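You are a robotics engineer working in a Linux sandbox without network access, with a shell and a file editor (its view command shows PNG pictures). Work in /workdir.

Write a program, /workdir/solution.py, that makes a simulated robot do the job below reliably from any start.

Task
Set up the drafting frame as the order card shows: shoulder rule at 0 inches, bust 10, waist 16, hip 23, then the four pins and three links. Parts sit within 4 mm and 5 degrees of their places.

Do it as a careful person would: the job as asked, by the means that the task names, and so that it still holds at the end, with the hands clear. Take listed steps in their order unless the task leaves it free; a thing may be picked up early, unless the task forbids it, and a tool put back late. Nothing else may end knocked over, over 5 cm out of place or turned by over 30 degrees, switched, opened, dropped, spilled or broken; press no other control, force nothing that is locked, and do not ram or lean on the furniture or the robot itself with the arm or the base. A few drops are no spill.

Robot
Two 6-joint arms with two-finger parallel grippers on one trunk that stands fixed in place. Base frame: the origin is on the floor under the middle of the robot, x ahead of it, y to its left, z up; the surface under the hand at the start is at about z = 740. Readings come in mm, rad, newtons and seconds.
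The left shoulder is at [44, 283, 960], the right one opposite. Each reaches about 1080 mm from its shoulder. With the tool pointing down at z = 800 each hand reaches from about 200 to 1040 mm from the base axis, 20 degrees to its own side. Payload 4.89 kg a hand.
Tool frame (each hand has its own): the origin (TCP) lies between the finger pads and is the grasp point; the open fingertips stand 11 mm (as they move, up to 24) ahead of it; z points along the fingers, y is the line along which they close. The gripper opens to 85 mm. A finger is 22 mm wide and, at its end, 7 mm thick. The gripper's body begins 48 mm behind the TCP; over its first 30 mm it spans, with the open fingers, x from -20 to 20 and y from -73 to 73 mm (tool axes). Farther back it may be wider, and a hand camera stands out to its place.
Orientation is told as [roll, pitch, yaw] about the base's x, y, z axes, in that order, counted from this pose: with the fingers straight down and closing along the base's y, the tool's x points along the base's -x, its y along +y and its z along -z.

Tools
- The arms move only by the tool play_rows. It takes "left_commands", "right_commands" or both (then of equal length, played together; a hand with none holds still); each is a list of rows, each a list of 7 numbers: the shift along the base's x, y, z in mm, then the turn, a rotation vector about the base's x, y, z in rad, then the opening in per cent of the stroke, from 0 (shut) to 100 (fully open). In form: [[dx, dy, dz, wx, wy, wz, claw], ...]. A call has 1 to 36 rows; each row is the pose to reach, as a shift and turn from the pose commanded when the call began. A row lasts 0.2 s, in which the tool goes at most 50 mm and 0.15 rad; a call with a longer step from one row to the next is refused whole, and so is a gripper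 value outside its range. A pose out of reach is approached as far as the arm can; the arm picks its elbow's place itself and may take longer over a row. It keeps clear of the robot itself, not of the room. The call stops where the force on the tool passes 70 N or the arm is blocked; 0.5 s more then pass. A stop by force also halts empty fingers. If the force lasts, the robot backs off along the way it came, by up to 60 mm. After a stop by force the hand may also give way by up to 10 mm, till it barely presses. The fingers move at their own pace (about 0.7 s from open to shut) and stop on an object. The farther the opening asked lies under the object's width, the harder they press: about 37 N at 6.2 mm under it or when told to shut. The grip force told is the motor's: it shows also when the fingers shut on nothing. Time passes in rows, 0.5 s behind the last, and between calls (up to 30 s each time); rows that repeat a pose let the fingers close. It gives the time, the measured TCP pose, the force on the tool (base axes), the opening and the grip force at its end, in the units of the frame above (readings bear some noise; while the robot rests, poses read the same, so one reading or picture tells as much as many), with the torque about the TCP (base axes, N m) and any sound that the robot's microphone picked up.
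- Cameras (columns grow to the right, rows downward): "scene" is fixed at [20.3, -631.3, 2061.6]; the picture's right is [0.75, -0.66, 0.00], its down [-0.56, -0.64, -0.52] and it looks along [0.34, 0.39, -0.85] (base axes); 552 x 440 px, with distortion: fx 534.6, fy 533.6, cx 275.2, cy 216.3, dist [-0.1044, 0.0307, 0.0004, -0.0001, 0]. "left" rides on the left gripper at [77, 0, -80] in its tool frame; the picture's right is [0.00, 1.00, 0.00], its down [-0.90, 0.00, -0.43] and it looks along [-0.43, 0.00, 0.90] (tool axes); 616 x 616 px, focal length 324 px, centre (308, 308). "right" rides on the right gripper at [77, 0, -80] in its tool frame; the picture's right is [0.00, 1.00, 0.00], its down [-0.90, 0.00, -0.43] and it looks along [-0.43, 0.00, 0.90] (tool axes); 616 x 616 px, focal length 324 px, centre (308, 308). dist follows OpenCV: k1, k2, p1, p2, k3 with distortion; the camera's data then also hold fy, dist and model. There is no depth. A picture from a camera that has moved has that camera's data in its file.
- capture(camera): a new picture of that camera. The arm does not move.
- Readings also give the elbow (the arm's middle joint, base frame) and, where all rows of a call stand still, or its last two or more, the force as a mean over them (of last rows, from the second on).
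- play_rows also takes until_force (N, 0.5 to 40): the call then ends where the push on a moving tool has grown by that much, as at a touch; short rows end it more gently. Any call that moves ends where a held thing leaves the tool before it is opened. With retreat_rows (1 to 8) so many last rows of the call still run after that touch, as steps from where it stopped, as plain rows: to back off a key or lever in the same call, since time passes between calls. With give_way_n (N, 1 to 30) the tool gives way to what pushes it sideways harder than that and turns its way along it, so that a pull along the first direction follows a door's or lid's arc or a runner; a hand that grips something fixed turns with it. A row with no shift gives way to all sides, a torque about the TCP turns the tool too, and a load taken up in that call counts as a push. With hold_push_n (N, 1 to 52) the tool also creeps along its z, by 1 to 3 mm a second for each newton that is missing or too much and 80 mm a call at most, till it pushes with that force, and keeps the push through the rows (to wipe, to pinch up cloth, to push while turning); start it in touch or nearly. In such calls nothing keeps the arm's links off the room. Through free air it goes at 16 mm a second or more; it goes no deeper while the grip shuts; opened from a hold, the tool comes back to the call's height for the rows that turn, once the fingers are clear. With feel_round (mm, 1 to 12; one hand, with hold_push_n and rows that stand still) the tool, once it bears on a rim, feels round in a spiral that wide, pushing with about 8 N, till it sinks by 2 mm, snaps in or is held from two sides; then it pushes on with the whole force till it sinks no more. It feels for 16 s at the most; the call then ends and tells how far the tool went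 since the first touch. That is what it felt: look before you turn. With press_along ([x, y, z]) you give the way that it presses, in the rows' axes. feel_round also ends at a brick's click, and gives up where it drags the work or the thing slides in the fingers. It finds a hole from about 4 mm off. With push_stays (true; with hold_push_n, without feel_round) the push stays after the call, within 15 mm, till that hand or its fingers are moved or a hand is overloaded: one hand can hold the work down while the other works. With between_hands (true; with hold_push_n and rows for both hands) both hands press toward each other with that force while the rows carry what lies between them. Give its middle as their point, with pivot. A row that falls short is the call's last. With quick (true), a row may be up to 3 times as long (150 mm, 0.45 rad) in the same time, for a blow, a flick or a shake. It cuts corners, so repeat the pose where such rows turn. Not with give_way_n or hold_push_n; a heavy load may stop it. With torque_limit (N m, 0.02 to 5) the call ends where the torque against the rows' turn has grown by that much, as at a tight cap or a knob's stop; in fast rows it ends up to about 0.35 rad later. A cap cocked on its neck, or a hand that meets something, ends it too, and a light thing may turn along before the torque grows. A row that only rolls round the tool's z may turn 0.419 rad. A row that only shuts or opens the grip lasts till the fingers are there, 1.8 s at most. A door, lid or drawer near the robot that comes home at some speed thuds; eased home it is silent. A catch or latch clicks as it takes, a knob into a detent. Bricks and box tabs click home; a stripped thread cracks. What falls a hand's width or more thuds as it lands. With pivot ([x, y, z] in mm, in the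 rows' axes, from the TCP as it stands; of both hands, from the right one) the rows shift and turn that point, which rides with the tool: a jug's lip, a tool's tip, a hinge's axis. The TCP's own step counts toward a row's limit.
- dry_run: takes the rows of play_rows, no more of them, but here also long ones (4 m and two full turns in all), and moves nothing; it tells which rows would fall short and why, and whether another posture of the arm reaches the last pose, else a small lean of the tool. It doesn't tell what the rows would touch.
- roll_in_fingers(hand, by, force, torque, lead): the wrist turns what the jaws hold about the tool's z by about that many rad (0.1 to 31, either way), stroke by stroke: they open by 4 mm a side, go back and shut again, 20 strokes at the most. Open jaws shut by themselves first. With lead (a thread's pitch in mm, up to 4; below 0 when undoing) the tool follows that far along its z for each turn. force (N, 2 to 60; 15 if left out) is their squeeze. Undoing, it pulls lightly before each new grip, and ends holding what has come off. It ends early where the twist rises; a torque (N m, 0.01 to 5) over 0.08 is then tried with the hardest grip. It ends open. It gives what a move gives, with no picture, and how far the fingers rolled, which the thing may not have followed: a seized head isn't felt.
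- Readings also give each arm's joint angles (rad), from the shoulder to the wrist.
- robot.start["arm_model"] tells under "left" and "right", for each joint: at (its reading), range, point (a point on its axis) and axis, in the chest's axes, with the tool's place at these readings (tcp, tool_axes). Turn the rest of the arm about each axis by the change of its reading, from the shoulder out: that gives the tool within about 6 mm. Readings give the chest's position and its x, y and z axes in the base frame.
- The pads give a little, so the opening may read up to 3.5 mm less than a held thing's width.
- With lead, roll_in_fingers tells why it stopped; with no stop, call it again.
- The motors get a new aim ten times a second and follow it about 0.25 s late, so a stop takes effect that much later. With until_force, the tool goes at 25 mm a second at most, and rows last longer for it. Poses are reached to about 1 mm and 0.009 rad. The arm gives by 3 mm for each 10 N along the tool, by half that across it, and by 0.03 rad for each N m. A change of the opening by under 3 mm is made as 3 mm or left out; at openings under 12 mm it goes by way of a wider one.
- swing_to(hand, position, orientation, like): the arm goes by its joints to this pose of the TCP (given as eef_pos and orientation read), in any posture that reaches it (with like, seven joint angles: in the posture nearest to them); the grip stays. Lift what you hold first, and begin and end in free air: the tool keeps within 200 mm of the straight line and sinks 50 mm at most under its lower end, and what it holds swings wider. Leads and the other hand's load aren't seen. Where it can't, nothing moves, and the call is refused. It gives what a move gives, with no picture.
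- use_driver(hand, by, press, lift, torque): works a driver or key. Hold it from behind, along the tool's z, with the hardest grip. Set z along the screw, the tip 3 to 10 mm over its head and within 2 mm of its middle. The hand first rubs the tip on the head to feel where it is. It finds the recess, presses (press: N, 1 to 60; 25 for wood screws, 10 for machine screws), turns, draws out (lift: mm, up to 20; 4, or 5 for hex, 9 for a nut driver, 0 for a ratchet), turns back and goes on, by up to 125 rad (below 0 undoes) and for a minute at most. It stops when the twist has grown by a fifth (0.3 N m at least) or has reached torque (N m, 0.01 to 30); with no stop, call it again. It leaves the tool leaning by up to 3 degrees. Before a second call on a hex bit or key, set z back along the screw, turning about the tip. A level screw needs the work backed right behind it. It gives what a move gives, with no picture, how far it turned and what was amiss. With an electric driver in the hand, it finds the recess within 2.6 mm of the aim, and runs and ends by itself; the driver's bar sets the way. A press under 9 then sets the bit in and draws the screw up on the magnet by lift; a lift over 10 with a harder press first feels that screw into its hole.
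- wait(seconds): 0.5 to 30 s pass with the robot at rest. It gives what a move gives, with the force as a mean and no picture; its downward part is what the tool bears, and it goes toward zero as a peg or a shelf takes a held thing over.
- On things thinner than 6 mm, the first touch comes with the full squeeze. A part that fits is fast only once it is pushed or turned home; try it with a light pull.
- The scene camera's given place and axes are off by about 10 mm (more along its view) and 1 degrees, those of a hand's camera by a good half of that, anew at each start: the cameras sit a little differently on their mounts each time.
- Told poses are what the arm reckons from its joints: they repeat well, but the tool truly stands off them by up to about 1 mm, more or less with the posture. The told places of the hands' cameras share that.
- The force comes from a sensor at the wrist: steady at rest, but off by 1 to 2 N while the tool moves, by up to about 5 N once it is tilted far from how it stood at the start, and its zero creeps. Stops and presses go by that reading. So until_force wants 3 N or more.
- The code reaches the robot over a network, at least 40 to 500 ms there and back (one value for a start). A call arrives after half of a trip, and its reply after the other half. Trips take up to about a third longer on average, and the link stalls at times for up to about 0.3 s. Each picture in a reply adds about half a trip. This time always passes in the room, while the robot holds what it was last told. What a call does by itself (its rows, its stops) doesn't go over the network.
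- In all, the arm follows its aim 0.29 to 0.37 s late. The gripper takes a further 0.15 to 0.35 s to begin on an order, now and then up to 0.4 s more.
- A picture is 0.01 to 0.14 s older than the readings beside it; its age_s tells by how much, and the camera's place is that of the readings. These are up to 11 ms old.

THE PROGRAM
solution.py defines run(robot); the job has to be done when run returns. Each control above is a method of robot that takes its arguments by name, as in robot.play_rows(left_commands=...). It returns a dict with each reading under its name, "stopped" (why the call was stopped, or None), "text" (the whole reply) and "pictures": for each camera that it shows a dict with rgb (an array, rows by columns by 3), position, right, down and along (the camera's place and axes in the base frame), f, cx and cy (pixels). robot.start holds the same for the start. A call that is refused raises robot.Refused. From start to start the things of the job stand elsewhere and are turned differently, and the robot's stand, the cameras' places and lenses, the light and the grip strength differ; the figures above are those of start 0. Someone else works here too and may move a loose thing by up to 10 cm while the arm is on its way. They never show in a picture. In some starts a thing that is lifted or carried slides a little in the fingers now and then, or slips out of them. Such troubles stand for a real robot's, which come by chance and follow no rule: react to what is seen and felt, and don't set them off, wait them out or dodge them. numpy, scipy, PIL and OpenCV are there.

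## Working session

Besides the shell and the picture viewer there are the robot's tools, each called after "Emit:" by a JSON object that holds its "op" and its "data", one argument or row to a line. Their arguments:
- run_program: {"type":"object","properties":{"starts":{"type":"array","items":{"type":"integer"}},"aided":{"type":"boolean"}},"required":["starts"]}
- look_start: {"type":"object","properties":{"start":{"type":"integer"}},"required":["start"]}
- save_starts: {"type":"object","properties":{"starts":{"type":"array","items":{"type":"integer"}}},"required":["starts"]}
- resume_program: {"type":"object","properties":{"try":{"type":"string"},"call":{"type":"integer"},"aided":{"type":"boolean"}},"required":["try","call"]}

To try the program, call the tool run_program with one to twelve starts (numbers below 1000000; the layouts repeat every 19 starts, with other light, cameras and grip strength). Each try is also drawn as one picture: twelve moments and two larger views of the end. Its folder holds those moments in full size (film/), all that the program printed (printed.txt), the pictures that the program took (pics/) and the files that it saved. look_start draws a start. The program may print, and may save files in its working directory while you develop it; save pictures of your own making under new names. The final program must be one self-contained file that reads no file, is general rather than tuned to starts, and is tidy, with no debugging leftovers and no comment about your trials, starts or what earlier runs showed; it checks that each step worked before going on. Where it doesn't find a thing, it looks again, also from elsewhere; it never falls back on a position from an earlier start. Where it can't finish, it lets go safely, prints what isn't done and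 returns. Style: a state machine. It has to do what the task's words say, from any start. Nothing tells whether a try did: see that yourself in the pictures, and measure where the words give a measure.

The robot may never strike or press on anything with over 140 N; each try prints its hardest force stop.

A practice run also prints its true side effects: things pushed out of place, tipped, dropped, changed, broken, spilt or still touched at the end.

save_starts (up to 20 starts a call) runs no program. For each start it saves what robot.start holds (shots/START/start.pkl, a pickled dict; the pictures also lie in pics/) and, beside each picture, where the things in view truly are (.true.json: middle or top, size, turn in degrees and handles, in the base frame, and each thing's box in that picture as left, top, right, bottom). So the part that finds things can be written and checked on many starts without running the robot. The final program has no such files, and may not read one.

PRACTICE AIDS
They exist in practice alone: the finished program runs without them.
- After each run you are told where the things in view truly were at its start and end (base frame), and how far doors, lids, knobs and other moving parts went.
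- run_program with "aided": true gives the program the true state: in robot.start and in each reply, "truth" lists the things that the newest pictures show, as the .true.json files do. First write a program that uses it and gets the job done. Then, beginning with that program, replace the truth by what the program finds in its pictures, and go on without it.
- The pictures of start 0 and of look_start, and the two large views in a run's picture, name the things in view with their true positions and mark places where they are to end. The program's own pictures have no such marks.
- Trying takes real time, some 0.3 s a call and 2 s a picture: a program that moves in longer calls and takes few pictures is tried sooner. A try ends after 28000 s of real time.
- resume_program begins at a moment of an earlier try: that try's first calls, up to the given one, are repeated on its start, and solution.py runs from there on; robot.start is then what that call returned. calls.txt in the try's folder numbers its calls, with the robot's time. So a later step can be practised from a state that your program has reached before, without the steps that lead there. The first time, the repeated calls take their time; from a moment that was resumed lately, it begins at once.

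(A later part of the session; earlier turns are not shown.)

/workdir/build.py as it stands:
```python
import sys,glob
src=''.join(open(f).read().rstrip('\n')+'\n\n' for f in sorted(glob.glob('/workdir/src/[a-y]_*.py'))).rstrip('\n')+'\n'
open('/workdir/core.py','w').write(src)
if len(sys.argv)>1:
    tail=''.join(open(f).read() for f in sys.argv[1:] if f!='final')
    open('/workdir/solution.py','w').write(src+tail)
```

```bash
                options.append((1.5 * ramp(spare, 50, 6) + 0.1 * arm.posture(tool)[1] ** 2, like))
        best = None
        for cost, like in sorted(options, key=lambda option: option[0]):
            if best and cost > best[0]:
                break
            for wider, extra in ((4.0, 0.0), (0.7, 1.0)):
                if hand_is_clear(like @ grip.pose, (grip.gap, grip.width), boxes, wider):
                    best = min(best or (np.inf,), (cost + extra, like), key=lambda option: option[0])
                    break
        return best

    def resting_sites(self, part):
        """Places on the board where a part can wait for another grip or for the other arm."""
        bench = self.bench
        if part.kind == "pin":
            wanted = [bench.rules[name].pose @ shift(RULE_PIN_HOLES[hole]) for name, _, hole in RULE_ORDER]
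            taken = wanted + [pin.pose for pin in bench.pins if pin.pose is not None]
            return [Site(pose, thing, PIN_SHORT - PIN_COLLAR) for thing, pose in bench.pin_holes()
                    if all(distance(pose, other) > 30 for other in taken)]
        sites = []
        for x, y in itertools.product((-50, 0, 50), (-150, -40, 60, 160)):
            pose = bench.board.pose @ shift(x, y) @ spin("z", np.pi / 2)
            heights = bench.floor_under(footprint(part, pose @ shift(y=-6)), [part])
            heights = np.maximum(heights, bench.floor_under(footprint(part, pose @ shift(y=6)), [part]))
            bearing = np.flatnonzero(heights > heights.max() - 1.5) / len(heights)
            if bearing.min() < 0.38 and bearing.max() > 0.62 and heights.max() < pose[2, 3] + RULE_SIZE[2] + 2:
                pose = raised(pose, heights.max() - pose[2, 3] + part.shape.half[2])
                sites += [Site(pose @ spin("z", turn), None, 0.0) for turn in (0, np.pi)[:1 + (part.kind == "rule")]]
        return sites

    def plan(self, part, goal, shunned=()):
        """The first move of the cheapest chain of up to three moves that brings a part to its goal."""
        boxes = self.bench.obstacles([part])
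        grips = pin_grips() if part.kind == "pin" else slab_grips(part)
        sites = [goal, *self.resting_sites(part)]

        @functools.lru_cache(maxsize=None)
        def hold(number, side, kind):
            pose = part.pose if number is None else sites[number].pose
            return self.hold_at(self.arms[side], part, pose, grips[kind], boxes)

        def best_move(source, target):
            best = None
            for kind, side in itertools.product(np.argsort([grip.cost for grip in grips]), self.arms):
                grip = grips[kind]
                if (best and grip.cost > best.cost) or (target == 0 and not grip.for_fitting):
                    continue
                pick = hold(source, side, kind)
                place = pick and hold(target, side, kind)
                if place:
                    cost = grip.cost + pick[0] + place[0] + distance(pick[1], place[1]) / 1000
                    cost += 1.5 * sum(source is None and side == other and np.allclose(grip.pose, tried)
                                      for other, tried in shunned)
                    if not best or cost < best.cost:
                        best = Move(cost, self.arms[side], grip, pick[1], sites[target], place[1])
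            return best

        best_move = functools.lru_cache(maxsize=None)(best_move)
        chains = []
        for stops in range(3):
            if chains and min(cost for cost, _ in chains) < STAGING_COST * stops + 3:
                break
            for way in itertools.permutations(range(1, len(sites)), stops):
                moves = list(itertools.takewhile(bool, map(best_move, (None, *way), (*way, 0))))
                if len(moves) > stops:
                    chains.append((sum(move.cost for move in moves) + STAGING_COST * stops, moves[0]))
            if chains and stops:
                break
        return min(chains, key=lambda chain: chain[0])[1] if chains else None

    def route(self, arm, goal, part=None, held=None):
        """Poses that lead up, across and down to a goal, clear of all that is known; or None."""
        start = arm.commanded()
        points = hand_points(int(round(arm.gap() / 8) * 8))[0][::2]
        middle = np.zeros(3)
        if part:
            points, middle = np.vstack([points, moved(held, outline_points(part))]), place_of(held)
        boxes = self.bench.obstacles([part])
        (yaw_from, tilt_from), (yaw_to, tilt_to) = arm.yaw_and_tilt(start), arm.yaw_and_tilt(goal)
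        first, last = moved(start, middle), moved(goal, middle)
        count = int(max(np.linalg.norm(last - first) / 15, abs(yaw_to - yaw_from) / 0.1,
                        np.linalg.norm(tilt_to - tilt_from) / 0.1)) + 2
        inward = unit((arm.base - (first + last) / 2) * (1, 1, 0))
        clear = 9.0 if part else 25.0
        for bulge, height in itertools.product((0, 50, 110, 180), (42, 55, 70, 90, 120)):
            way = []
            for share in np.linspace(0, 1, count):
                tool = (twist([0, 0, 0, *(tilt_from + share * (tilt_to - tilt_from))])
                        @ pointing_down(yaw_from + share * (yaw_to - yaw_from)))
                place = first + share * (last - first) + bulge * np.sin(np.pi * share) * inward
                tool = placed_at(tool, place - moved(tool, middle))
                lift = max(0.0, self.bench.table() + height + (0 if part else 30) - moved(tool, points)[:, 2].min())
                tool = raised(tool, lift)
                swept = moved(tool, points)
                least = clear * min(1.0, 0.1 + min(share, 1 - share) * count / 3)
                if (arm.spare_reach(tool) < 0 and 0 < share < 1
                        or depth_outside(boxes_near(boxes, swept, clear), swept).min() < least):
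                    break
                way.append(tool)
            else:
                return way + [goal]
        return None
E
cat > src/f_job.py <<'E'

# ------------------------------------------------------------------ the job

class State(Enum):
    SURVEY = auto()
    CALIBRATE = auto()
    CHOOSE = auto()
    FIND = auto()
    PLAN = auto()
    APPROACH = auto()
    GRASP = auto()
    CARRY = auto()
    ALIGN = auto()
    LOWER = auto()
    RELEASE = auto()
    VERIFY = auto()
    PRESS = auto()
    RECOVER = auto()
    INSPECT = auto()
    FINISH = auto()


class Mishap(Exception):
    """A step did not go as it should."""


class Step:
    """One line of the order card.  A pin's step takes whichever pin is best to get."""

    def __init__(self, name, kind, part, site):
        self.name, self.kind, self.part, self.site = name, kind, part, site
        self.done = False
        self.mishaps = 0


# The views from which a camera is calibrated: range, yaw, lean and roll.
CALIBRATION_VIEWS = ((190, -1.3, 0.3, 0.0), (190, -0.5, 0.2, -0.3), (230, 0.0, 0.45, 0.0), (140, 0.0, 0.0, 0.0),
                     (190, 0.0, 0.1, 0.0), (260, 0.6, 0.3, 0.3), (190, 1.3, 0.3, 0.0))
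MOST_MISHAPS = 12
HOVER = 6.0


class Job:
    def __init__(self, robot):
        self.robot = robot
        self.bench = Bench()
        self.arms = {side: Arm(robot, side) for side in ("right", "left")}
        self.planner = Planner(self.bench, self.arms)
        self.arm = self.arms["left"]
        self.steps = [Step(name + " rule", "rule", self.bench.rules[name], functools.partial(self.rule_site, inches))
                      for name, inches, _ in RULE_ORDER]
        self.steps += [Step(name + " pin", "pin", None, functools.partial(self.pin_site, name))
                       for name, _, _ in RULE_ORDER]
        self.steps += [Step(name + " link", "link", self.bench.links[name], functools.partial(self.link_site, *ends))
                       for name, *ends in LINK_ORDER]
        self.step = self.part = self.move = self.held = self.target = self.last_seen = None
        self.shunned = []
        self.attempts = self.presses = self.survey_mishaps = 0

    def run(self):
        state = State.SURVEY
        while state:
            try:
                state = getattr(self, state.name.lower())()
            except (Mishap, self.robot.Refused) as mishap:
                print(f"{self.step.name if self.step else 'survey'}: {mishap}")
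                state = State.RECOVER

    # Where the parts belong

    def rule_site(self, inches):
        within = shift(STUD_X[0] - RULE_STUD_HOLES[0], station_y(inches), RULE_SIZE[2] / 2)
        return Site(self.bench.board.pose @ within, self.bench.board, STUD_HEIGHT)

    def pin_site(self, name):
        rule = self.bench.rules[name]
        hole = next(hole for other, _, hole in RULE_ORDER if other == name)
        return Site(rule.pose @ shift(RULE_PIN_HOLES[hole], 0, RULE_SIZE[2] / 2 + PIN_COLLAR),
                    rule, PIN_SHORT - PIN_COLLAR)

    def link_site(self, first, second, layer):
        start, end = (place_of(self.pin_site(name).pose) for name in (first, second))
        pose = shift(*(start + end) / 2) @ spin("z", np.arctan2(*(end - start)[1::-1]))
        return Site(raised(pose, PIN_COLLAR + (layer + 0.5) * LINK_HEIGHT), None,
                    PIN_LONG - PIN_COLLAR - layer * LINK_HEIGHT)

    # Moving and looking

    def travel(self, goal):
        carried = (self.part, self.held) if self.held is not None else ()
        way = self.planner.route(self.arm, goal, *carried)
        if way is None:
            raise Mishap("no free way")
        stopped = self.arm.follow(way, *((28.0, 0.1) if carried else ()))
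        if stopped:
            raise Mishap(stopped)

    def park(self):
        self.travel(placed_at(DOWN, self.arm.base + (300, 220 * self.arm.sign, 20)))

    def use(self, arm):
        """Change arms.  They measure a little differently, so all poses go along with the board's."""
        if arm is self.arm:
            return
        self.park()
        if arm.board is not None:
            change = arm.board @ inverse(self.bench.board.pose)
            for thing in self.bench.things():
                thing.pose = None if thing.pose is None else change @ thing.pose
        self.arm = arm

    def look_at(self, target, range_, *angles):
        """A list with the view of a target, or an empty one where the arm cannot get there."""
        pose = self.arm.view_pose(np.asarray(target), range_, *angles)
        if pose is None or self.planner.route(self.arm, pose) is None:
            return []
        self.arm.opening = FULL_GAP
        self.travel(pose)
        return [self.arm.look()]

    def scan(self, spot):
        """Look at a place from two sides and take note of all that lies there."""
        self.use(max(self.arms.values(), key=lambda arm: 150 * (arm is self.arm)
                     - np.linalg.norm(arm.base[:2] - spot[:2])))
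        spot = np.array([*spot[:2], self.bench.table() + 15])
        views = [view for way in (1, -1) for view in self.look_at(spot + way * np.array([-65, 55, 0]), 270)]
        if views:
            self.bench.update(views, spot)

    def measure_held(self, view):
        """Find how the part sits between the fingers; it may have slid or turned on the pads."""
        if not -4.5 < self.arm.gap() - self.move.grip.width < 2:
            raise Mishap("the part is not between the fingers")
        tool, part = self.arm.pose(), self.part
        pads = tool @ shift(z=fingertip(self.move.grip.width) - 4)
        spread = (4, 0.5, 3, 0.01, 0.15, 0.01) if part.kind == "pin" else (5, 0.5, 2, 0.02, 0.05, 0.01)
        fits = [fit(part.shape, [view], tool @ self.held, spread, 4, pivot=pads)]
        if part.shape.evidence(fits[0]) < 0.75:
            slides, turns = ((0, -5, 5), (0, -0.35, 0.35, -0.7, 0.7)) if part.kind == "pin" else (
                (0, -10, 10, -20, 20), (0, -0.1, 0.1, -0.2, 0.2))
            fits += [fit(part.shape, [view], pads @ shift(x) @ spin("y", turn) @ inverse(pads) @ tool @ self.held,
                         spread, 5, pivot=pads) for x in slides for turn in turns]
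        best = max(fits, key=Fit.merit)
        if part.shape.evidence(best) < 0.4:
            raise Mishap("the part cannot be made out in the hand")
        self.held = inverse(tool) @ best.pose

    def site_in(self, view, pose):
        """A site's pose put right by where the view shows the thing that it lies on."""
        site, part = self.move.site, self.part
        if not site.entry:
            return pose
        points = moved(pose, key_points(part))
        point = points[np.argmin(np.linalg.norm(points - view.eye, axis=1))]
        anchor = site.anchor or min(self.bench.rules.values(),
                                    key=lambda rule: abs(moved(inverse(rule.pose), point)[1]))
        blockers = self.bench.part_boxes([anchor, part])
        blockers += part.shape.boxes(pose if self.held is None else self.arm.pose() @ self.held)
        found = fit(anchor.shape, [view], anchor.pose, (2, 2, 0.7, 0.003, 0.003, 0.006), 4, blockers,
                    pivot=placed_at(anchor.pose, point))
        if found.seen() < 25 or found.support() < 0.4:
            raise Mishap(f"the {anchor.name} is not where it was")
        change = found.pose @ inverse(anchor.pose)
        if part.kind == "rule":
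            return levelled(change @ pose)
        return shift(*(moved(change, point) - point)) @ pose

    def misfit(self, pose, goal):
        """How far the part's key points lie beside their places, and how far above them."""
        points = key_points(self.part)
        away = moved(pose, points) - moved(goal, points)
        if self.part.kind == "link":
            along = away @ goal[:3, 0]
            away -= np.outer(np.clip(along, -2, 2), goal[:3, 0])
        return np.linalg.norm(away[:, :2], axis=1).max(), away[:, 2].max()

    # The states

    def survey(self):
        """Find the board roughly, by its cloth."""
        views = [View(self.robot.start["pictures"][side], FULL_GAP) for side in self.arms]
        self.use(self.arms["right"])
        for x, y in ((700, 0), (620, -250), (620, 200), (800, -100)):
            views += self.look_at((x, y, NOMINAL_TABLE), 430, 0.0, 0.0)
            self.bench.board.pose = self.bench.spot_cloth(views)
            if self.bench.board.pose is not None:
                return State.CALIBRATE
        raise Mishap("the board was not found")

    def calibrate(self):
        """Find how each hand's camera sits, and where that arm sees the board."""
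        waiting = [arm for arm in self.arms.values() if arm.board is None]
        if not waiting:
            return State.CHOOSE
        self.use(waiting[0])
        arm, board = self.arm, self.bench.board.pose
        spot = moved(board, (10 + 15 * self.survey_mishaps, 140 * arm.sign, 0))
        views = [view for angles in CALIBRATION_VIEWS for view in self.look_at(spot, *angles)]
        arm.correction, spot[2], error = calibrate(views, spot)
        if error > 0.8:
            raise Mishap("the camera could not be calibrated")
        views += self.look_at(moved(board, (-110, 240 * arm.sign, 0)), 200)
        arm.board = self.bench.find_board(views, placed_at(board, (*place_of(board)[:2], spot[2])))
        if arm.board is None:
            raise Mishap("the board's scale was not found")
        self.bench.board.pose = arm.board
        return State.CALIBRATE

    def choose(self):
        """Take up the next line of the order card."""
        self.step = next((step for step in self.steps if not step.done), None)
        if self.step is None:
            return State.INSPECT
        self.last_seen, self.shunned = None, []
        return State.PLAN if self.candidates() else State.FIND

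    def candidates(self):
        parts = self.bench.pins if self.step.kind == "pin" else [self.step.part]
        return [part for part in parts if part.pose is not None and not part.placed]

    def find(self):
        """Look where the part was last seen, then where such parts lie, then all over the table."""
        board = self.bench.board.pose
        home = moved(board, (0, 480, 0) if self.step.kind == "rule" else (-20, -490, 0))
        first = home if self.last_seen is None else self.last_seen
        others = [moved(board, (x, y, 0)) for x in (-140, 90) for y in range(-750, 751, 250)]
        others.sort(key=lambda spot: np.linalg.norm(spot - first))
        for spot in [first] + [home] * (first is not home) + others:
            self.scan(spot)
            if self.candidates():
                return State.PLAN
        self.step.mishaps += MOST_MISHAPS // 2
        raise Mishap("it was not found")

    def plan(self):
        """Choose the part, the arm, the grip, and the place to bring it to."""
        goal = self.step.site()
        parts = sorted(self.candidates(), key=lambda part: (
            abs(part.pose[2, 2]) < 0.7, distance(part.pose, goal.pose)))
        for part in parts:
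            self.part, self.last_seen = part, place_of(part.pose)
            move = self.planner.plan(part, goal, self.shunned)
            if move and move.arm is not self.arm:
                self.use(move.arm)
                goal = self.step.site()
                move = self.planner.plan(part, goal, self.shunned)
            if move:
                self.use(move.arm)
                self.move, self.final = move, move.site is goal
                return State.APPROACH
        raise Mishap("there is no way to take it to its place")

    def approach(self):
        """Come close, and see whether the part is still there."""
        arm, part, grip = self.arm, self.part, self.move.grip
        arm.opening = grip.gap
        self.travel(self.move.pick @ grip.pose @ shift(z=-48))
        found = self.bench.refit_at_rest(part, [arm.look()], part.pose, 5)
        if part.shape.evidence(found) < 0.5:
            raise Mishap("it is no longer where it was")
        change = found.pose @ inverse(part.pose)
        far = distance(found.pose, part.pose) > 3
        part.pose = found.pose
        if far:
            return State.PLAN
        self.move = self.move._replace(pick=change @ self.move.pick)
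        return State.GRASP

    def grasp(self):
        arm, part, grip = self.arm, self.part, self.move.grip
        tool = self.move.pick @ grip.pose
        self.shunned.append((arm.side, grip.pose))
        arm.go(tool @ shift(z=-38))
        if arm.feel(tool, 6):
            if distance(arm.pose(), tool) > 3:
                raise Mishap("the fingers met something on the way down")
            arm.go(placed_at(tool, place_of(arm.pose())) @ shift(z=-1))
        arm.set_gap(0)
        self.held = inverse(arm.pose()) @ self.move.pick
        self.held[1, 3] = inverse(grip.pose)[1, 3]
        part.pose = None
        if not -4.5 < arm.gap() - grip.width < 2:
            raise Mishap("the fingers did not close on it")
        stopped = arm.go(raised(arm.commanded(), 26), speed=8)
        if stopped:
            raise Mishap(stopped)
        self.measure_held(arm.look())
        self.attempts = self.presses = 0
        return State.CARRY

    def carry(self):
        self.target = self.move.place
        self.travel(raised(self.target, self.move.site.entry + HOVER + 4) @ inverse(self.held))
        return State.ALIGN

    def align(self):
        """Bring the part over its site, going by pictures that show both."""
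        arm, site = self.arm, self.move.site
        for look in range(5):
            view = arm.look()
            self.measure_held(view)
            self.target = self.site_in(view, self.move.place)
            hover = raised(self.target, site.entry + HOVER)
            beside, above = self.misfit(arm.pose() @ self.held, hover)
            tilt = np.linalg.norm(turn_between(arm.pose() @ self.held, hover))
            if not site.entry or (beside < 0.6 + 0.15 * look and abs(above) < 5 and tilt < 0.03):
                return State.LOWER
            arm.settle(hover @ inverse(self.held), moved(self.held, key_points(self.part)), 0.5)
        raise Mishap("it could not be brought over its place")

    def lower(self):
        """Lower the part until it bears, and see how deep it has gone."""
        arm, site = self.arm, self.move.site
        height = (arm.pose() @ self.held)[2, 3] - self.target[2, 3]
        start = arm.commanded()
        arm.go(raised(start, -height - 2), speed=2.5, until_force=6)
        view = arm.look()
        self.measure_held(view)
        beside, above = self.misfit(arm.pose() @ self.held, self.target)
        if not site.entry or (above < 0.55 * site.entry and beside < 3):
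            return State.RELEASE
        self.attempts += 1
        arm.go(start, speed=8)
        if self.attempts > 3:
            raise Mishap("it does not go in")
        return State.ALIGN

    def release(self):
        arm = self.arm
        self.part.pose, self.held = arm.pose() @ self.held, None
        self.last_seen = place_of(self.part.pose)
        arm.set_gap(self.move.grip.gap)
        arm.go(raised(arm.commanded(), 50), speed=15)
        return State.VERIFY

    def verify(self):
        """See that the part lies on its site, and note just how."""
        part, site = self.part, self.move.site
        view = self.arm.look()
        goal = self.site_in(view, self.move.place)
        spread = (0.5, 0.5, 3, 0.05, 0.05, 0.001) if part.kind == "pin" else (2, 2, 3, 0.02, 0.03, 0.01)
        found = self.bench.refit(part, [view], goal, spread, 4)
        if part.shape.evidence(found) < 0.4:
            raise Mishap("it does not lie where it was put")
        beside, above = self.misfit(found.pose, goal)
        if not site.entry:
            part.pose = levelled(found.pose)
            return State.PLAN
        if beside > 2.5 or above > 2:
            part.pose = found.pose
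            raise Mishap("it is not seated")
        part.pose = self.move.place
        if part.kind == "rule":
            middle = shift(np.mean(RULE_STUD_HOLES))
            part.pose = part.pose @ middle @ spin("z", heading(inverse(goal) @ found.pose)) @ inverse(middle)
        if not self.final:
            return State.PLAN
        self.step.part, self.step.done, part.placed = part, True, True
        return State.CHOOSE

    def recover(self):
        """After a mishap: get the hand free and empty, and look for the part anew."""
        arm = self.arm
        if self.step is None:
            self.survey_mishaps += 1
            return State.FINISH if self.survey_mishaps > 2 else (
                State.SURVEY if self.bench.board.pose is None else State.CALIBRATE)
        self.step.mishaps += 1
        if self.held is not None:
            self.last_seen = place_of(arm.pose() @ self.held)
            if arm.gap() > 3:
                arm.go(raised(arm.commanded(), -80), speed=4, until_force=5)
            self.held = None
            arm.set_gap(max(arm.gap(), self.move.grip.width) + 10)
        arm.go(raised(arm.commanded(), max(self.bench.table() + 110 - arm.commanded()[2, 3], 1)), speed=15)
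        if self.part is not None and not self.part.placed:
            self.part.pose = None
        return State.FINISH if self.step.mishaps > MOST_MISHAPS else State.FIND

    def inspect(self):
        return State.FINISH

    def finish(self):
        """Take the hand away and tell what is left undone."""
        try:
            self.park()
        except Mishap as mishap:
            print(f"The arm stays where it is: {mishap}")
        left = [step.name for step in self.steps if not step.done]
        print("Not done: " + ", ".join(left) if left else "The drafting frame is set up.")


def run(robot):
    Job(robot).run()
E
cat > dev.py <<'E'


# ======================= DEV HOOKS
import pickle, time, os, traceback
np.set_printoptions(suppress=True, linewidth=220, precision=2)
def pp(p): return 'None' if p is None else '%s r%s' % (np.round(p[:3,3],1), np.round(Rotation.from_matrix(p[:3,:3]).as_euler('xyz',degrees=True),1))
DEV = dict(n=0, truth=None, fits=[], job=None, stop=None)
_look = Arm.look
def look(self):
    robot = self.robot
    class R:
        def capture(s, camera):
            r = robot.capture(camera=camera); DEV['truth'] = r.get('truth'); DEV['pic'] = r['pictures'][camera]; return r
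    self.robot = R()
    try: v = _look(self)
    finally: self.robot = robot
    DEV['n'] += 1; v.n = DEV['n']; job = DEV['job']
    pic = {k: x for k, x in DEV['pic'].items() if k != 'rgb'}
    pic['jpg'] = cv2.imencode('.png', DEV['pic']['rgb'])[1]
    pickle.dump(dict(pic=pic, told=v.told, corr=self.correction, gap=v.gap, tool=self.pose(), truth=DEV['truth'], side=self.side, state=DEV.get('state'),
                     step=job.step and job.step.name, held=job.held, part=job.part and job.part.name, target=job.target,
                     things=[(t.name, t.pose, t.placed) for t in job.bench.things()]), open('v%03d.pkl' % v.n, 'wb'))
    print('   [view %d %s]' % (v.n, self.side))
    return v
Arm.look = look
_play = Arm.play
def play(self, poses, **o):
    r = _play(self, poses, **o)
    e = inverse(self.commanded()) @ self.pose()
    if r or o or DEV.get('state') in ('ALIGN', 'LOWER', 'GRASP', 'PRESS'):
        print('    play n=%d %s -> %s t=%.0f tcp %s err %s %s F %s gap %.1f' % (len(poses), o or '', r, self.reading['t'], np.round(place_of(self.pose()), 1), np.round(place_of(self.pose()) - place_of(poses[-1]), 1),
              np.round(1000 * turn_between(poses[-1], self.pose())), self.force(), self.gap()))
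    return r
Arm.play = play
def fs(F): return ' '.join('%s:%d/%.2f' % (n, F.seen(n), F.support(n)) for n in np.unique(F.names))
_fit = fit
def fit(shape, views, *a, **k):
    F = _fit(shape, views, *a, **k); DEV['fits'].append((shape, views, F)); return F
def truth_of(name, near):
    key = {'pin': 'width pin', 'board': 'drafting board', 'rule tray': 'rule board', 'link tray': 'link board'}.get(name, name)
    c = [t for t in DEV['truth'] or [] if key in t['name']]
    if not c or near is None: return ''
    t = min(c, key=lambda t: np.linalg.norm(np.array(t.get('middle', t.get('top'))) - near[:3, 3]))
    return 'TRUE %s turn %s tilt %s' % (t.get('middle', t.get('top')), t.get('turn'), t.get('tilt'))
def wrap(cls, name, after):
    f = getattr(cls, name)
    def g(self, *a, **k):
        DEV['fits'] = []; t = time.process_time(); r = 'EXC'
        try:
            r = f(self, *a, **k); return r
        finally:
            try: after(self, r, time.process_time() - t, *a)
            except Exception: traceback.print_exc()
    setattr(cls, name, g)
def best(): return max((x[2] for x in DEV['fits']), key=Fit.merit)
wrap(Job, 'measure_held', lambda s, r, t, v: print('    held', r or '', pp(inverse(s.move.grip.pose) @ inverse(s.held) if 0 else s.move.grip.pose @ s.held), '| world', pp(s.arm.pose() @ s.held), '|', DEV['fits'] and fs(best()), len(DEV['fits']), truth_of(s.part.name, s.arm.pose() @ s.held)))
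wrap(Job, 'site_in', lambda s, r, t, v, p: DEV['fits'] and print('    site', 'EXC' if isinstance(r, str) else pp(inverse(p) @ r), fs(best())))
wrap(Job, 'misfit', lambda s, r, t, a, b: print('    misfit', np.round(r, 2), pp(inverse(b) @ a)))
def upd(s, r, t, *a):
    print('    update %.1fs' % t)
    for x in s.things():
        if x.pose is not None and not x.placed: print('      ', x.name, pp(x.pose), x.pose[:3, 2] if x.kind == 'pin' else '', truth_of(x.name, x.pose))
wrap(Bench, 'update', upd)
wrap(Planner, 'plan', lambda s, r, t, part, *a: print('    plan %.1fs' % t, part.name, r if r is None or isinstance(r, str) else 'cost %.1f %s grip %s gap %d pick %s place %s entry %s' % (r.cost, r.arm.side, pp(r.grip.pose), r.grip.gap, pp(r.pick), pp(r.place), r.site.entry)))
_calibrate = calibrate
def calibrate(v, s):
    r = _calibrate(v, s); print('    calib', len(v), pp(r[0]), r[1:]); return r
wrap(Bench, 'find_board', lambda s, r, t, *a: print('    board', pp(r), truth_of('board', r)))
_refit = Bench.refit
def refit(self, part, views, *a, **k):
    F = _refit(self, part, views, *a, **k)
    if DEV.get('state') in ('APPROACH', 'VERIFY', 'INSPECT'): print('    refit', part.name, pp(F.pose), fs(F), truth_of(part.name, F.pose))
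    return F
Bench.refit = refit
for st in State:
    if hasattr(Job, st.name.lower()):
        def mk(st, f):
            def g(self):
                DEV['state'] = st.name
                print('%s %s t=%.0f' % (st.name, self.step.name if self.step and st is not State.CHOOSE else '', self.arm.reading['t']))
                return f(self)
            return g
        setattr(Job, st.name.lower(), mk(st, getattr(Job, st.name.lower())))
def run(robot):
    DEV['job'] = job = Job(robot)
    t = time.time()
    try: job.run()
    except Exception: print(traceback.format_exc())
    print('real', time.time() - t, 'cpu', time.process_time())
E
python3 build.py dev.py && python3 -c "
import json;print(json.dumps(json.load(open('shots/0/pics/000_right.true.json')))[:900])"; ls shots/0 shots/0/pics
```

```text
{"time_s": 0.0, "things": [{"name": "drafting board", "centre": [609.0, 44.0, 754.0], "size": [665.0, 355.0, 29.0], "yaw": -91.0, "tilt": 0, "foot_top_z": [740.0, 769.0], "box": [268, 160, 616, 407]}, {"name": "white shoulder rule", "centre": [613.0, 498.0, 757.0], "size": [32.0, 327.0, 10.0], "yaw": -83.0, "tilt": 0, "foot_top_z": [752.0, 762.0]}, {"name": "width pin", "centre": [435.0, -492.0, 761.0], "size": [16.0, 16.0, 43.0], "yaw": -38.0, "tilt": 0, "foot_top_z": [740.0, 783.0], "box": [71, 161, 99, 177]}, {"name": "yellow bust rule", "centre": [599.0, 621.0, 757.0], "size": [32.0, 327.0, 10.0], "yaw": -83.0, "tilt": 0, "foot_top_z": [752.0, 762.0]}, {"name": "width pin", "centre": [520.0, -547.0, 748.0], "size": [16.0, 16.0, 43.0], "yaw": -179.0, "tilt": 90, "foot_top_z": [739.0, 757.0], "box": [50, 234, 85, 247]}, {"name": "green waist rule", "centre": [620.0, 437.0, 757.0], "siz
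shots/0:
pics
start.pkl

shots/0/pics:
000_left.json
000_left.png
000_left.true.json
000_right.json
000_right.png
000_right.true.json
000_scene.json
000_scene.png
000_scene.true.json
```

```bash
cd /workdir && sed -i "s/t.get('middle', t.get('top'))/t['centre']/g; s/t.get('turn')/t.get('yaw')/" dev.py && python3 build.py dev.py && python3 -m pyflakes core.py; python3 -c "import solution"
```

```text
python3.13: No module named pyflakes
```

Emit:
{"op": "run_program", "data": {
  "starts": [0],
  "aided": true
}}

```text
start 0: the program ran to its end; ended at 335 s after 211 calls; force stops 0; side effects: none; picture: runs/005_start0/film.png
truly, at the start (base frame, mm): drafting board middle [609.0, 44.0, 754.0], turned -91.0 degrees; white shoulder rule middle [613.0, 498.0, 757.0], turned -83.0 degrees; width pin middle [435.0, -492.0, 761.0], turned -38.0 degrees; yellow bust rule middle [599.0, 621.0, 757.0], turned -83.0 degrees; width pin middle [520.0, -547.0, 748.0], turned -179.0 degrees; green waist rule middle [620.0, 437.0, 757.0], turned -83.0 degrees; width pin middle [574.0, -510.0, 761.0], turned 103.0 degrees; blue hip rule middle [606.0, 560.0, 757.0], turned -83.0 degrees; width pin middle [660.0, -471.0, 768.0], turned 90.0 degrees; long link middle [600.0, -325.0, 760.0], turned 0.0 degrees; short link middle [600.0, -375.0, 760.0], turned 0.0 degrees; medium link middle [600.0, -425.0, 760.0], turned 0.0 degrees; order card middle [912.0, 65.0, 873.0], turned -90.0 degrees; link board middle [600.0, -403.0, 748.0], turned -90.0 degrees; rule board middle [609.0, 529.0, 746.0], turned -83.0 degrees
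truly, at the end (base frame, mm): drafting board middle [609.0, 44.0, 754.0], turned -91.0 degrees; white shoulder rule middle [622.0, 335.0, 759.0], turned -91.0 degrees; width pin middle [690.0, 329.0, 785.0], turned -174.0 degrees; yellow bust rule middle [617.0, 81.0, 759.0], turned -91.0 degrees; width pin middle [520.0, -547.0, 748.0], turned -179.0 degrees; green waist rule middle [613.0, -71.0, 759.0], turned -91.0 degrees; width pin middle [574.0, -510.0, 761.0], turned 103.0 degrees; blue hip rule middle [611.0, -249.0, 759.0], turned -91.0 degrees; width pin middle [660.0, -471.0, 768.0], turned 90.0 degrees; long link middle [600.0, -325.0, 760.0], turned 0.0 degrees; short link middle [600.0, -375.0, 760.0], turned 0.0 degrees; medium link middle [600.0, -425.0, 760.0], turned 0.0 degrees; rule board middle [609.0, 529.0, 746.0], turned -83.0 degrees; link board middle [600.0, -403.0, 748.0], turned -90.0 degrees
tilt 0
       link tray [ 600.5 -403.3  749.1] r[0.  0.  0.1]  TRUE [600.0, -403.0, 748.0] turn -90.0 tilt 0
       long link [ 600.4 -324.7  761.4] r[-0.   0.   0.3]  TRUE [600.0, -325.0, 760.0] turn 0.0 tilt 0
       medium link [ 600.5 -425.1  761.5] r[-0.   0.1  0.2]  TRUE [600.0, -425.0, 760.0] turn 0.0 tilt 0
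       short link [ 600.6 -375.1  761.4] r[ 0.  -0.   0.1]  TRUE [600.0, -375.0, 760.0] turn 0.0 tilt 0
       pin [ 660.7 -470.9  762.5] r[ 0.3 -0.8  0.1] [-0.01 -0.01  1.  ] TRUE [660.0, -471.0, 768.0] turn 90.0 tilt 0
PLAN shoulder pin t=317
    plan 0.2s pin cost 4.5 right grip [ 9.8  0.  21.8] r[180. -35. 180.] gap 32 pick [ 660.7 -470.9  762.5] r[  0.5  -0.7 -14.9] place [696.  334.5 770.7] r[   0.    0. -106.] entry 9.0
APPROACH shoulder pin t=317
   [view 81 right]
    refit pin [ 656.3 -467.6  762.5] r[ 0.3 -0.8  0.1] collar:47/0.09 TRUE [660.0, -471.0, 768.0] turn 90.0 tilt 0
shoulder pin: it is no longer where it was
RECOVER shoulder pin t=320
FIND shoulder pin t=321
   [view 82 right]
   [view 83 right]
    update 0.5s
       board [608.6  44.  755.2] r[ 0.  0. -1.]  TRUE [609.0, 44.0, 754.0] turn -91.0 tilt 0
       rule tray [607.4 528.8 747.3] r[0.  0.  6.9]  TRUE [609.0, 529.0, 746.0] turn -83.0 tilt 0
       link tray [ 600.6 -402.8  749.1] r[0.  0.  0.1]  TRUE [600.0, -403.0, 748.0] turn -90.0 tilt 0
       long link [ 600.5 -324.8  761.2] r[-0.  -0.1  0.1]  TRUE [600.0, -325.0, 760.0] turn 0.0 tilt 0
       medium link [ 600.6 -425.   761.2] r[ 0.  -0.   0.1]  TRUE [600.0, -425.0, 760.0] turn 0.0 tilt 0
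       short link [ 600.4 -375.2  761.6] r[-0.  -0.   0.1]  TRUE [600.0, -375.0, 760.0] turn 0.0 tilt 0
       pin [ 520.3 -539.2  749. ] r[ -0.6  88.9 -89.4] [ 0.02 -1.    0.02] TRUE [520.0, -547.0, 748.0] turn -179.0 tilt 90
       pin [ 574.7 -509.9  755.4] r[-0.3  0.3 -0. ] [0.01 0.01 1.  ] TRUE [574.0, -510.0, 761.0] turn 103.0 tilt 0
PLAN shoulder pin t=325
    plan 0.5s pin cost 4.6 right grip [ 9.8  0.  21.8] r[180. -35. 180.] gap 32 pick [ 574.7 -509.9  755.4] r[ -0.3  -0.3 -90. ] place [696.  334.5 770.7] r[   0.    0. -106.] entry 9.0
APPROACH shoulder pin t=325
   [view 84 right]
    refit pin [ 573.6 -505.1  755.4] r[-0.3  0.3 -0. ] collar:47/0.06 TRUE [574.0, -510.0, 761.0] turn 103.0 tilt 0
shoulder pin: it is no longer where it was
RECOVER shoulder pin t=330
FINISH shoulder pin t=332
Not done: shoulder pin, bust pin, waist pin, hip pin, long link, medium link, short link
real 318.59839606285095 cpu 30.194209392
```

```bash
cd /workdir && head -120 runs/005_start0/printed.txt | cut -c1-230
```

```text
SURVEY  t=0
   [view 1 right]
CALIBRATE  t=6
   [view 2 right]
   [view 3 right]
   [view 4 right]
   [view 5 right]
   [view 6 right]
   [view 7 right]
   [view 8 right]
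    calib 7 [ 0.7 -9.1 -8.5] r[-0.   0.2 -0.2] (np.float64(755.2127660082609), np.float64(0.18916608092784296))
   [view 9 right]
    board [608.6  44.  755.2] r[ 0.  0. -1.] TRUE [609.0, 44.0, 754.0] turn -91.0 tilt 0
CALIBRATE  t=28
   [view 10 left]
   [view 11 left]
   [view 12 left]
   [view 13 left]
   [view 14 left]
   [view 15 left]
   [view 16 left]
    calib 7 [-4.3  5.9  5. ] r[ 0.2 -0.2 -0.7] (np.float64(754.3579348889199), np.float64(0.17060871631159255))
   [view 17 left]
    board [608.4  43.5 754. ] r[ 0.   0.  -1.2] TRUE [609.0, 44.0, 754.0] turn -91.0 tilt 0
CALIBRATE  t=54
CHOOSE  t=54
FIND shoulder rule t=54
   [view 18 left]
   [view 19 left]
    update 4.7s
       board [608.4  43.5 754. ] r[ 0.   0.  -1.2]  TRUE [609.0, 44.0, 754.0] turn -91.0 tilt 0
       rule tray [609.1 528.4 746.1] r[0.  0.  6.7]  TRUE [609.0, 529.0, 746.0] turn -83.0 tilt 0
       shoulder rule [613.  497.8 757.9] r[-0.  -0.   6.5]  TRUE [613.0, 498.0, 757.0] turn -83.0 tilt 0
       bust rule [599.  621.  757.1] r[-0.1 -0.   6.4]  TRUE [599.0, 621.0, 757.0] turn -83.0 tilt 0
       waist rule [620.  436.5 757.6] r[-0.   0.1  6.5]  TRUE [620.0, 437.0, 757.0] turn -83.0 tilt 0
       hip rule [606.  559.4 757.6] r[-0.   0.   6.5]  TRUE [606.0, 560.0, 757.0] turn -83.0 tilt 0
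PLAN shoulder rule t=60
    plan 0.0s shoulder rule cost 0.2 left grip [-68.8   0.   19.8] r[180.   0. 180.] gap 48 pick [613.  497.8 757.9] r[-0.  -0.   6.5] place [622.1 335.4 759. ] r[ 0.   0.  -1.2] entry 15.0
APPROACH shoulder rule t=60
   [view 20 left]
    refit shoulder rule [612.9 497.9 757.5] r[1.8 0.1 6.5] hole:67/1.00 near end:14/1.00 side:156/1.00 TRUE [613.0, 498.0, 757.0] turn -83.0 tilt 0
    refit shoulder rule [612.9 497.8 757.5] r[0.  0.  6.5] hole:67/1.00 near end:14/1.00 side:156/1.00 TRUE [613.0, 498.0, 757.0] turn -83.0 tilt 0
GRASP shoulder rule t=66
    play n=1  -> None t=67 tcp [545.2 489.7 815.8] err [ 0.6 -0.4  0.4] [-0.  1. -1.] F [ 0.2 -0.3  0.2] gap 48.4
    play n=11 {'until_force': 6} -> None t=70 tcp [544.6 490.  777.2] err [ 0.  -0.1 -0.2] [-0.  1. -1.] F [0.  1.  0.4] gap 48.4
    play n=2  -> None t=72 tcp [544.5 490.  777.2] err [-0.1 -0.1 -0.2] [-0.  1. -1.] F [0.1 0.9 0.2] gap 32.0
    play n=5  -> None t=74 tcp [544.5 490.  803.2] err [-0.1 -0.1 -0.2] [-1.  4. -1.] F [ 0.7 -0.2 -0.2] gap 32.0
   [view 21 left]
    held  [0.1 0.1 1. ] r[ 0.6 -0.6  0.1] | world [612.7 497.6 783.9] r[ 0.6 -0.3  6.5] | hole:28/1.00 near end:14/1.00 side:83/1.00 1 TRUE [613.0, 498.0, 783.0] turn -83.0 tilt 0
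CARRY shoulder rule t=74
ALIGN shoulder rule t=76
   [view 22 left]
    held  [ 0.1 -0.   1. ] r[ 0.8 -0.6  0. ] | world [622.  335.  784.5] r[ 0.1 -0.1 -1.2] | hole:28/1.00 near end:14/1.00 side:82/1.00 1 TRUE [622.0, 335.0, 783.0] turn -91.0 tilt 1
    site [-0.2  0.2  0.6] r[0. 0. 0.] cloth:36/0.97 end:7/1.00 scale:28/0.93 ticks:32/1.00
    misfit [0.54 3.71] [ 0.1 -0.6  3.8] r[ 0.1 -0.1 -0. ]
LOWER shoulder rule t=76
    play n=12 {'until_force': 6} -> stopped in row 12 (left hand): the force on the tool changed by as much as was asked; the commanded pose now lies on the row's line, as far along as the tool got t=80 tcp [553.4 336.9 779.5] err
   [view 23 left]
    held  [0.2 0.  1.3] r[ 0.6 -0.6  0.1] | world [622.2 335.1 760.7] r[-0.  -0.4 -1.2] | hole:28/0.96 near end:14/1.00 side:80/1.00 1 TRUE [622.0, 335.0, 759.0] turn -91.0 tilt 1
    misfit [0.49 0.2 ] [ 0.3 -0.4  1. ] r[-0.  -0.4 -0. ]
RELEASE shoulder rule t=80
VERIFY shoulder rule t=84
   [view 24 left]
    site [-0.3  0.   0.7] r[0. 0. 0.] cloth:110/0.94 end:14/1.00 scale:37/0.95 ticks:48/1.00
    refit shoulder rule [622.3 335.1 759.6] r[ 0.4  0.1 -1.2] hole:65/1.00 near end:14/1.00 side:156/1.00 TRUE [622.0, 335.0, 759.0] turn -91.0 tilt 0
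    misfit [0.5  0.31] [ 0.4 -0.3 -0. ] r[ 0.4  0.1 -0. ]
CHOOSE  t=84
PLAN bust rule t=84
    plan 0.0s bust rule cost 0.6 left grip [-68.8   0.   19.8] r[180.   0. 180.] gap 48 pick [599.  621.  757.1] r[-0.1 -0.   6.4] place [616.6  81.4 759. ] r[ 0.   0.  -1.2] entry 15.0
APPROACH bust rule t=84
   [view 25 left]
    refit bust rule [598.6 621.2 757.6] r[ 2.2 -0.   6.5] hole:62/1.00 near end:14/1.00 side:154/1.00 TRUE [599.0, 621.0, 757.0] turn -83.0 tilt 0
    refit bust rule [598.7 621.  757.5] r[0.  0.  6.5] hole:62/1.00 near end:14/1.00 side:154/1.00 TRUE [599.0, 621.0, 757.0] turn -83.0 tilt 0
GRASP bust rule t=86
    play n=1  -> None t=87 tcp [530.5 613.3 815.3] err [ 0.2  0.  -0. ] [-4.  3. -1.] F [ 0.5 -0.7 -0.2] gap 48.0
    play n=11 {'until_force': 6} -> None t=90 tcp [530.4 613.1 777.1] err [ 0.1 -0.2 -0.2] [-4.  3. -1.] F [ 0.8 -0.1  1. ] gap 48.0
    play n=2  -> None t=92 tcp [530.5 613.  777.1] err [ 0.2 -0.3 -0.2] [-3.  2. -1.] F [0.3 0.7 0.2] gap 32.0
    play n=5  -> None t=94 tcp [530.2 613.  803.5] err [-0.1 -0.3  0.2] [-1.  2. -1.] F [ 0.2 -0.2 -1.5] gap 32.0
   [view 26 left]
    held  [-0.2  0.   1. ] r[ 0.6 -0.5  0. ] | world [598.4 620.7 784.6] r[ 0.6 -0.4  6.5] | hole:28/1.00 near end:14/1.00 side:83/1.00 1 TRUE [599.0, 621.0, 783.0] turn -83.0 tilt 0
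CARRY bust rule t=94
ALIGN bust rule t=99
   [view 27 left]
    held  [-0.2  0.   1.3] r[ 0.9 -0.7  0. ] | world [616.6  81.1 784.5] r[ 0.1 -0.2 -1.1] | hole:28/0.96 near end:14/1.00 side:82/0.68 1 TRUE [617.0, 81.0, 783.0] turn -91.0 tilt 1
    site [0.1 0.1 0.6] r[0. 0. 0.] cloth:67/0.99 scale:51/0.94 ticks:56/1.00
    misfit [0.82 3.53] [-0.2 -0.4  3.9] r[ 0.1 -0.2  0.1]
    play n=1  -> None t=100 tcp [548.1  83.  799.8] err [-0.3 -0.3 -0.2] [ 1. -3.  2.] F [ 0.9  0.3 -0.4] gap 32.0
    play n=3  -> None t=102 tcp [548.5  83.4 800.1] err [0.1 0.1 0.1] [ 1.  3. -6.] F [-0.1  0.4 -0.6] gap 32.0
   [view 28 left]
    held  [-0.2 -0.   1.5] r[ 0.9 -0.8  0. ] | world [616.7  81.3 780.9] r[ 0.1  0.1 -1.6] | hole:28/0.96 near end:14/1.00 side:81/0.68 1 TRUE [617.0, 81.0, 779.0] turn -91.0 tilt 1
    site [0.1 0.1 0.7] r[ 0.  0. -0.] cloth:66/0.92 scale:50/0.92 ticks:55/1.00
    misfit [0.57 0.42] [-0.  -0.3  0.2] r[ 0.1  0.1 -0.3]
LOWER bust rule t=102
    play n=11 {'until_force': 6} -> stopped in row 11 (left hand): the force on the tool changed by as much as was asked; the commanded pose now lies on the row's line, as far along as the tool got t=105 tcp [548.6  82.8 779.4] er
   [view 29 left]
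    held  [-0.2 -0.1  1.7] r[ 0.8 -0.9 -0.1] | world [617.1  80.7 760.9] r[ 0.1 -0.7 -1.5] | hole:28/1.00 near end:14/1.00 side:80/0.69 1 TRUE [617.0, 81.0, 759.0] turn -91.0 tilt 1
    misfit [ 0.49 -0.15] [ 0.4 -0.8  1.2] r[ 0.1 -0.7 -0.3]
RELEASE bust rule t=105
VERIFY bust rule t=109
   [view 30 left]
    site [ 0.1 -0.   0.6] r[ 0.  0. -0.] cloth:84/0.90 scale:70/0.94 ticks:80/1.00
    refit bust rule [617.1  80.7 759.6] r[ 0.1 -0.1 -1.6] hole:63/1.00 near end:14/0.36 side:155/0.62 TRUE [617.0, 81.0, 759.0] turn -91.0 tilt 0
    misfit [ 0.35 -0.25] [ 0.3 -0.7 -0. ] r[ 0.1 -0.1 -0.3]
CHOOSE  t=109
PLAN waist rule t=109
    plan 0.0s waist rule cost 0.5 left grip [-68.8   0.   19.8] r[180.   0. 180.] gap 48 pick [620.  436.5 757.6] r[-0.   0.1  6.5] place [613.3 -70.9 759. ] r[ 0.   0.  -1.2] entry 15.0
APPROACH waist rule t=109
   [view 31 left]
    refit waist rule [619.8 436.4 757.2] r[-0.1 -0.1  6.5] hole:65/1.00 near end:14/1.00 side:156/1.00 TRUE [620.0, 437.0, 757.0] turn -83.0 tilt 0
    refit waist rule [619.8 436.4 757.2] r[-0.  -0.   6.5] hole:66/1.00 near end:14/1.00 side:156/1.00 TRUE [620.0, 437.0, 757.0] turn -83.0 tilt 0
GRASP waist rule t=112
    play n=1  -> None t=113 tcp [551.2 428.3 814.6] err [-0.2 -0.3 -0.4] [-0.  3. -5.] F [ 1.   0.8 -0.4] gap 48.0
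    play n=11 {'until_force': 6} -> None t=116 tcp [551.7 428.9 776.8] err [ 0.3  0.3 -0.2] [-2.  3. -5.] F [0.2 0.6 1. ] gap 48.0
    play n=2  -> None t=118 tcp [551.7 428.9 776.8] err [ 0.3  0.3 -0.2] [-2.  3. -5.] F [-0.6  0.3  2.8] gap 32.0
    play n=5  -> None t=120 tcp [551.6 429.  802.5] err [ 0.2  0.4 -0.5] [-2.  5. -5.] F [ 0.4 -0.1 -1.2] gap 32.0
   [view 32 left]
    held  [-0.1  0.4 -0.1] r[ 0.2 -0.1  0.2] | world [619.7 436.7 782.3] r[0.1 0.1 6.4] | hole:28/1.00 near end:14/1.00 side:82/1.00 1 TRUE [620.0, 437.0, 782.0] turn -84.0 tilt 0
CARRY waist rule t=120
ALIGN waist rule t=125
   [view 33 left]
```

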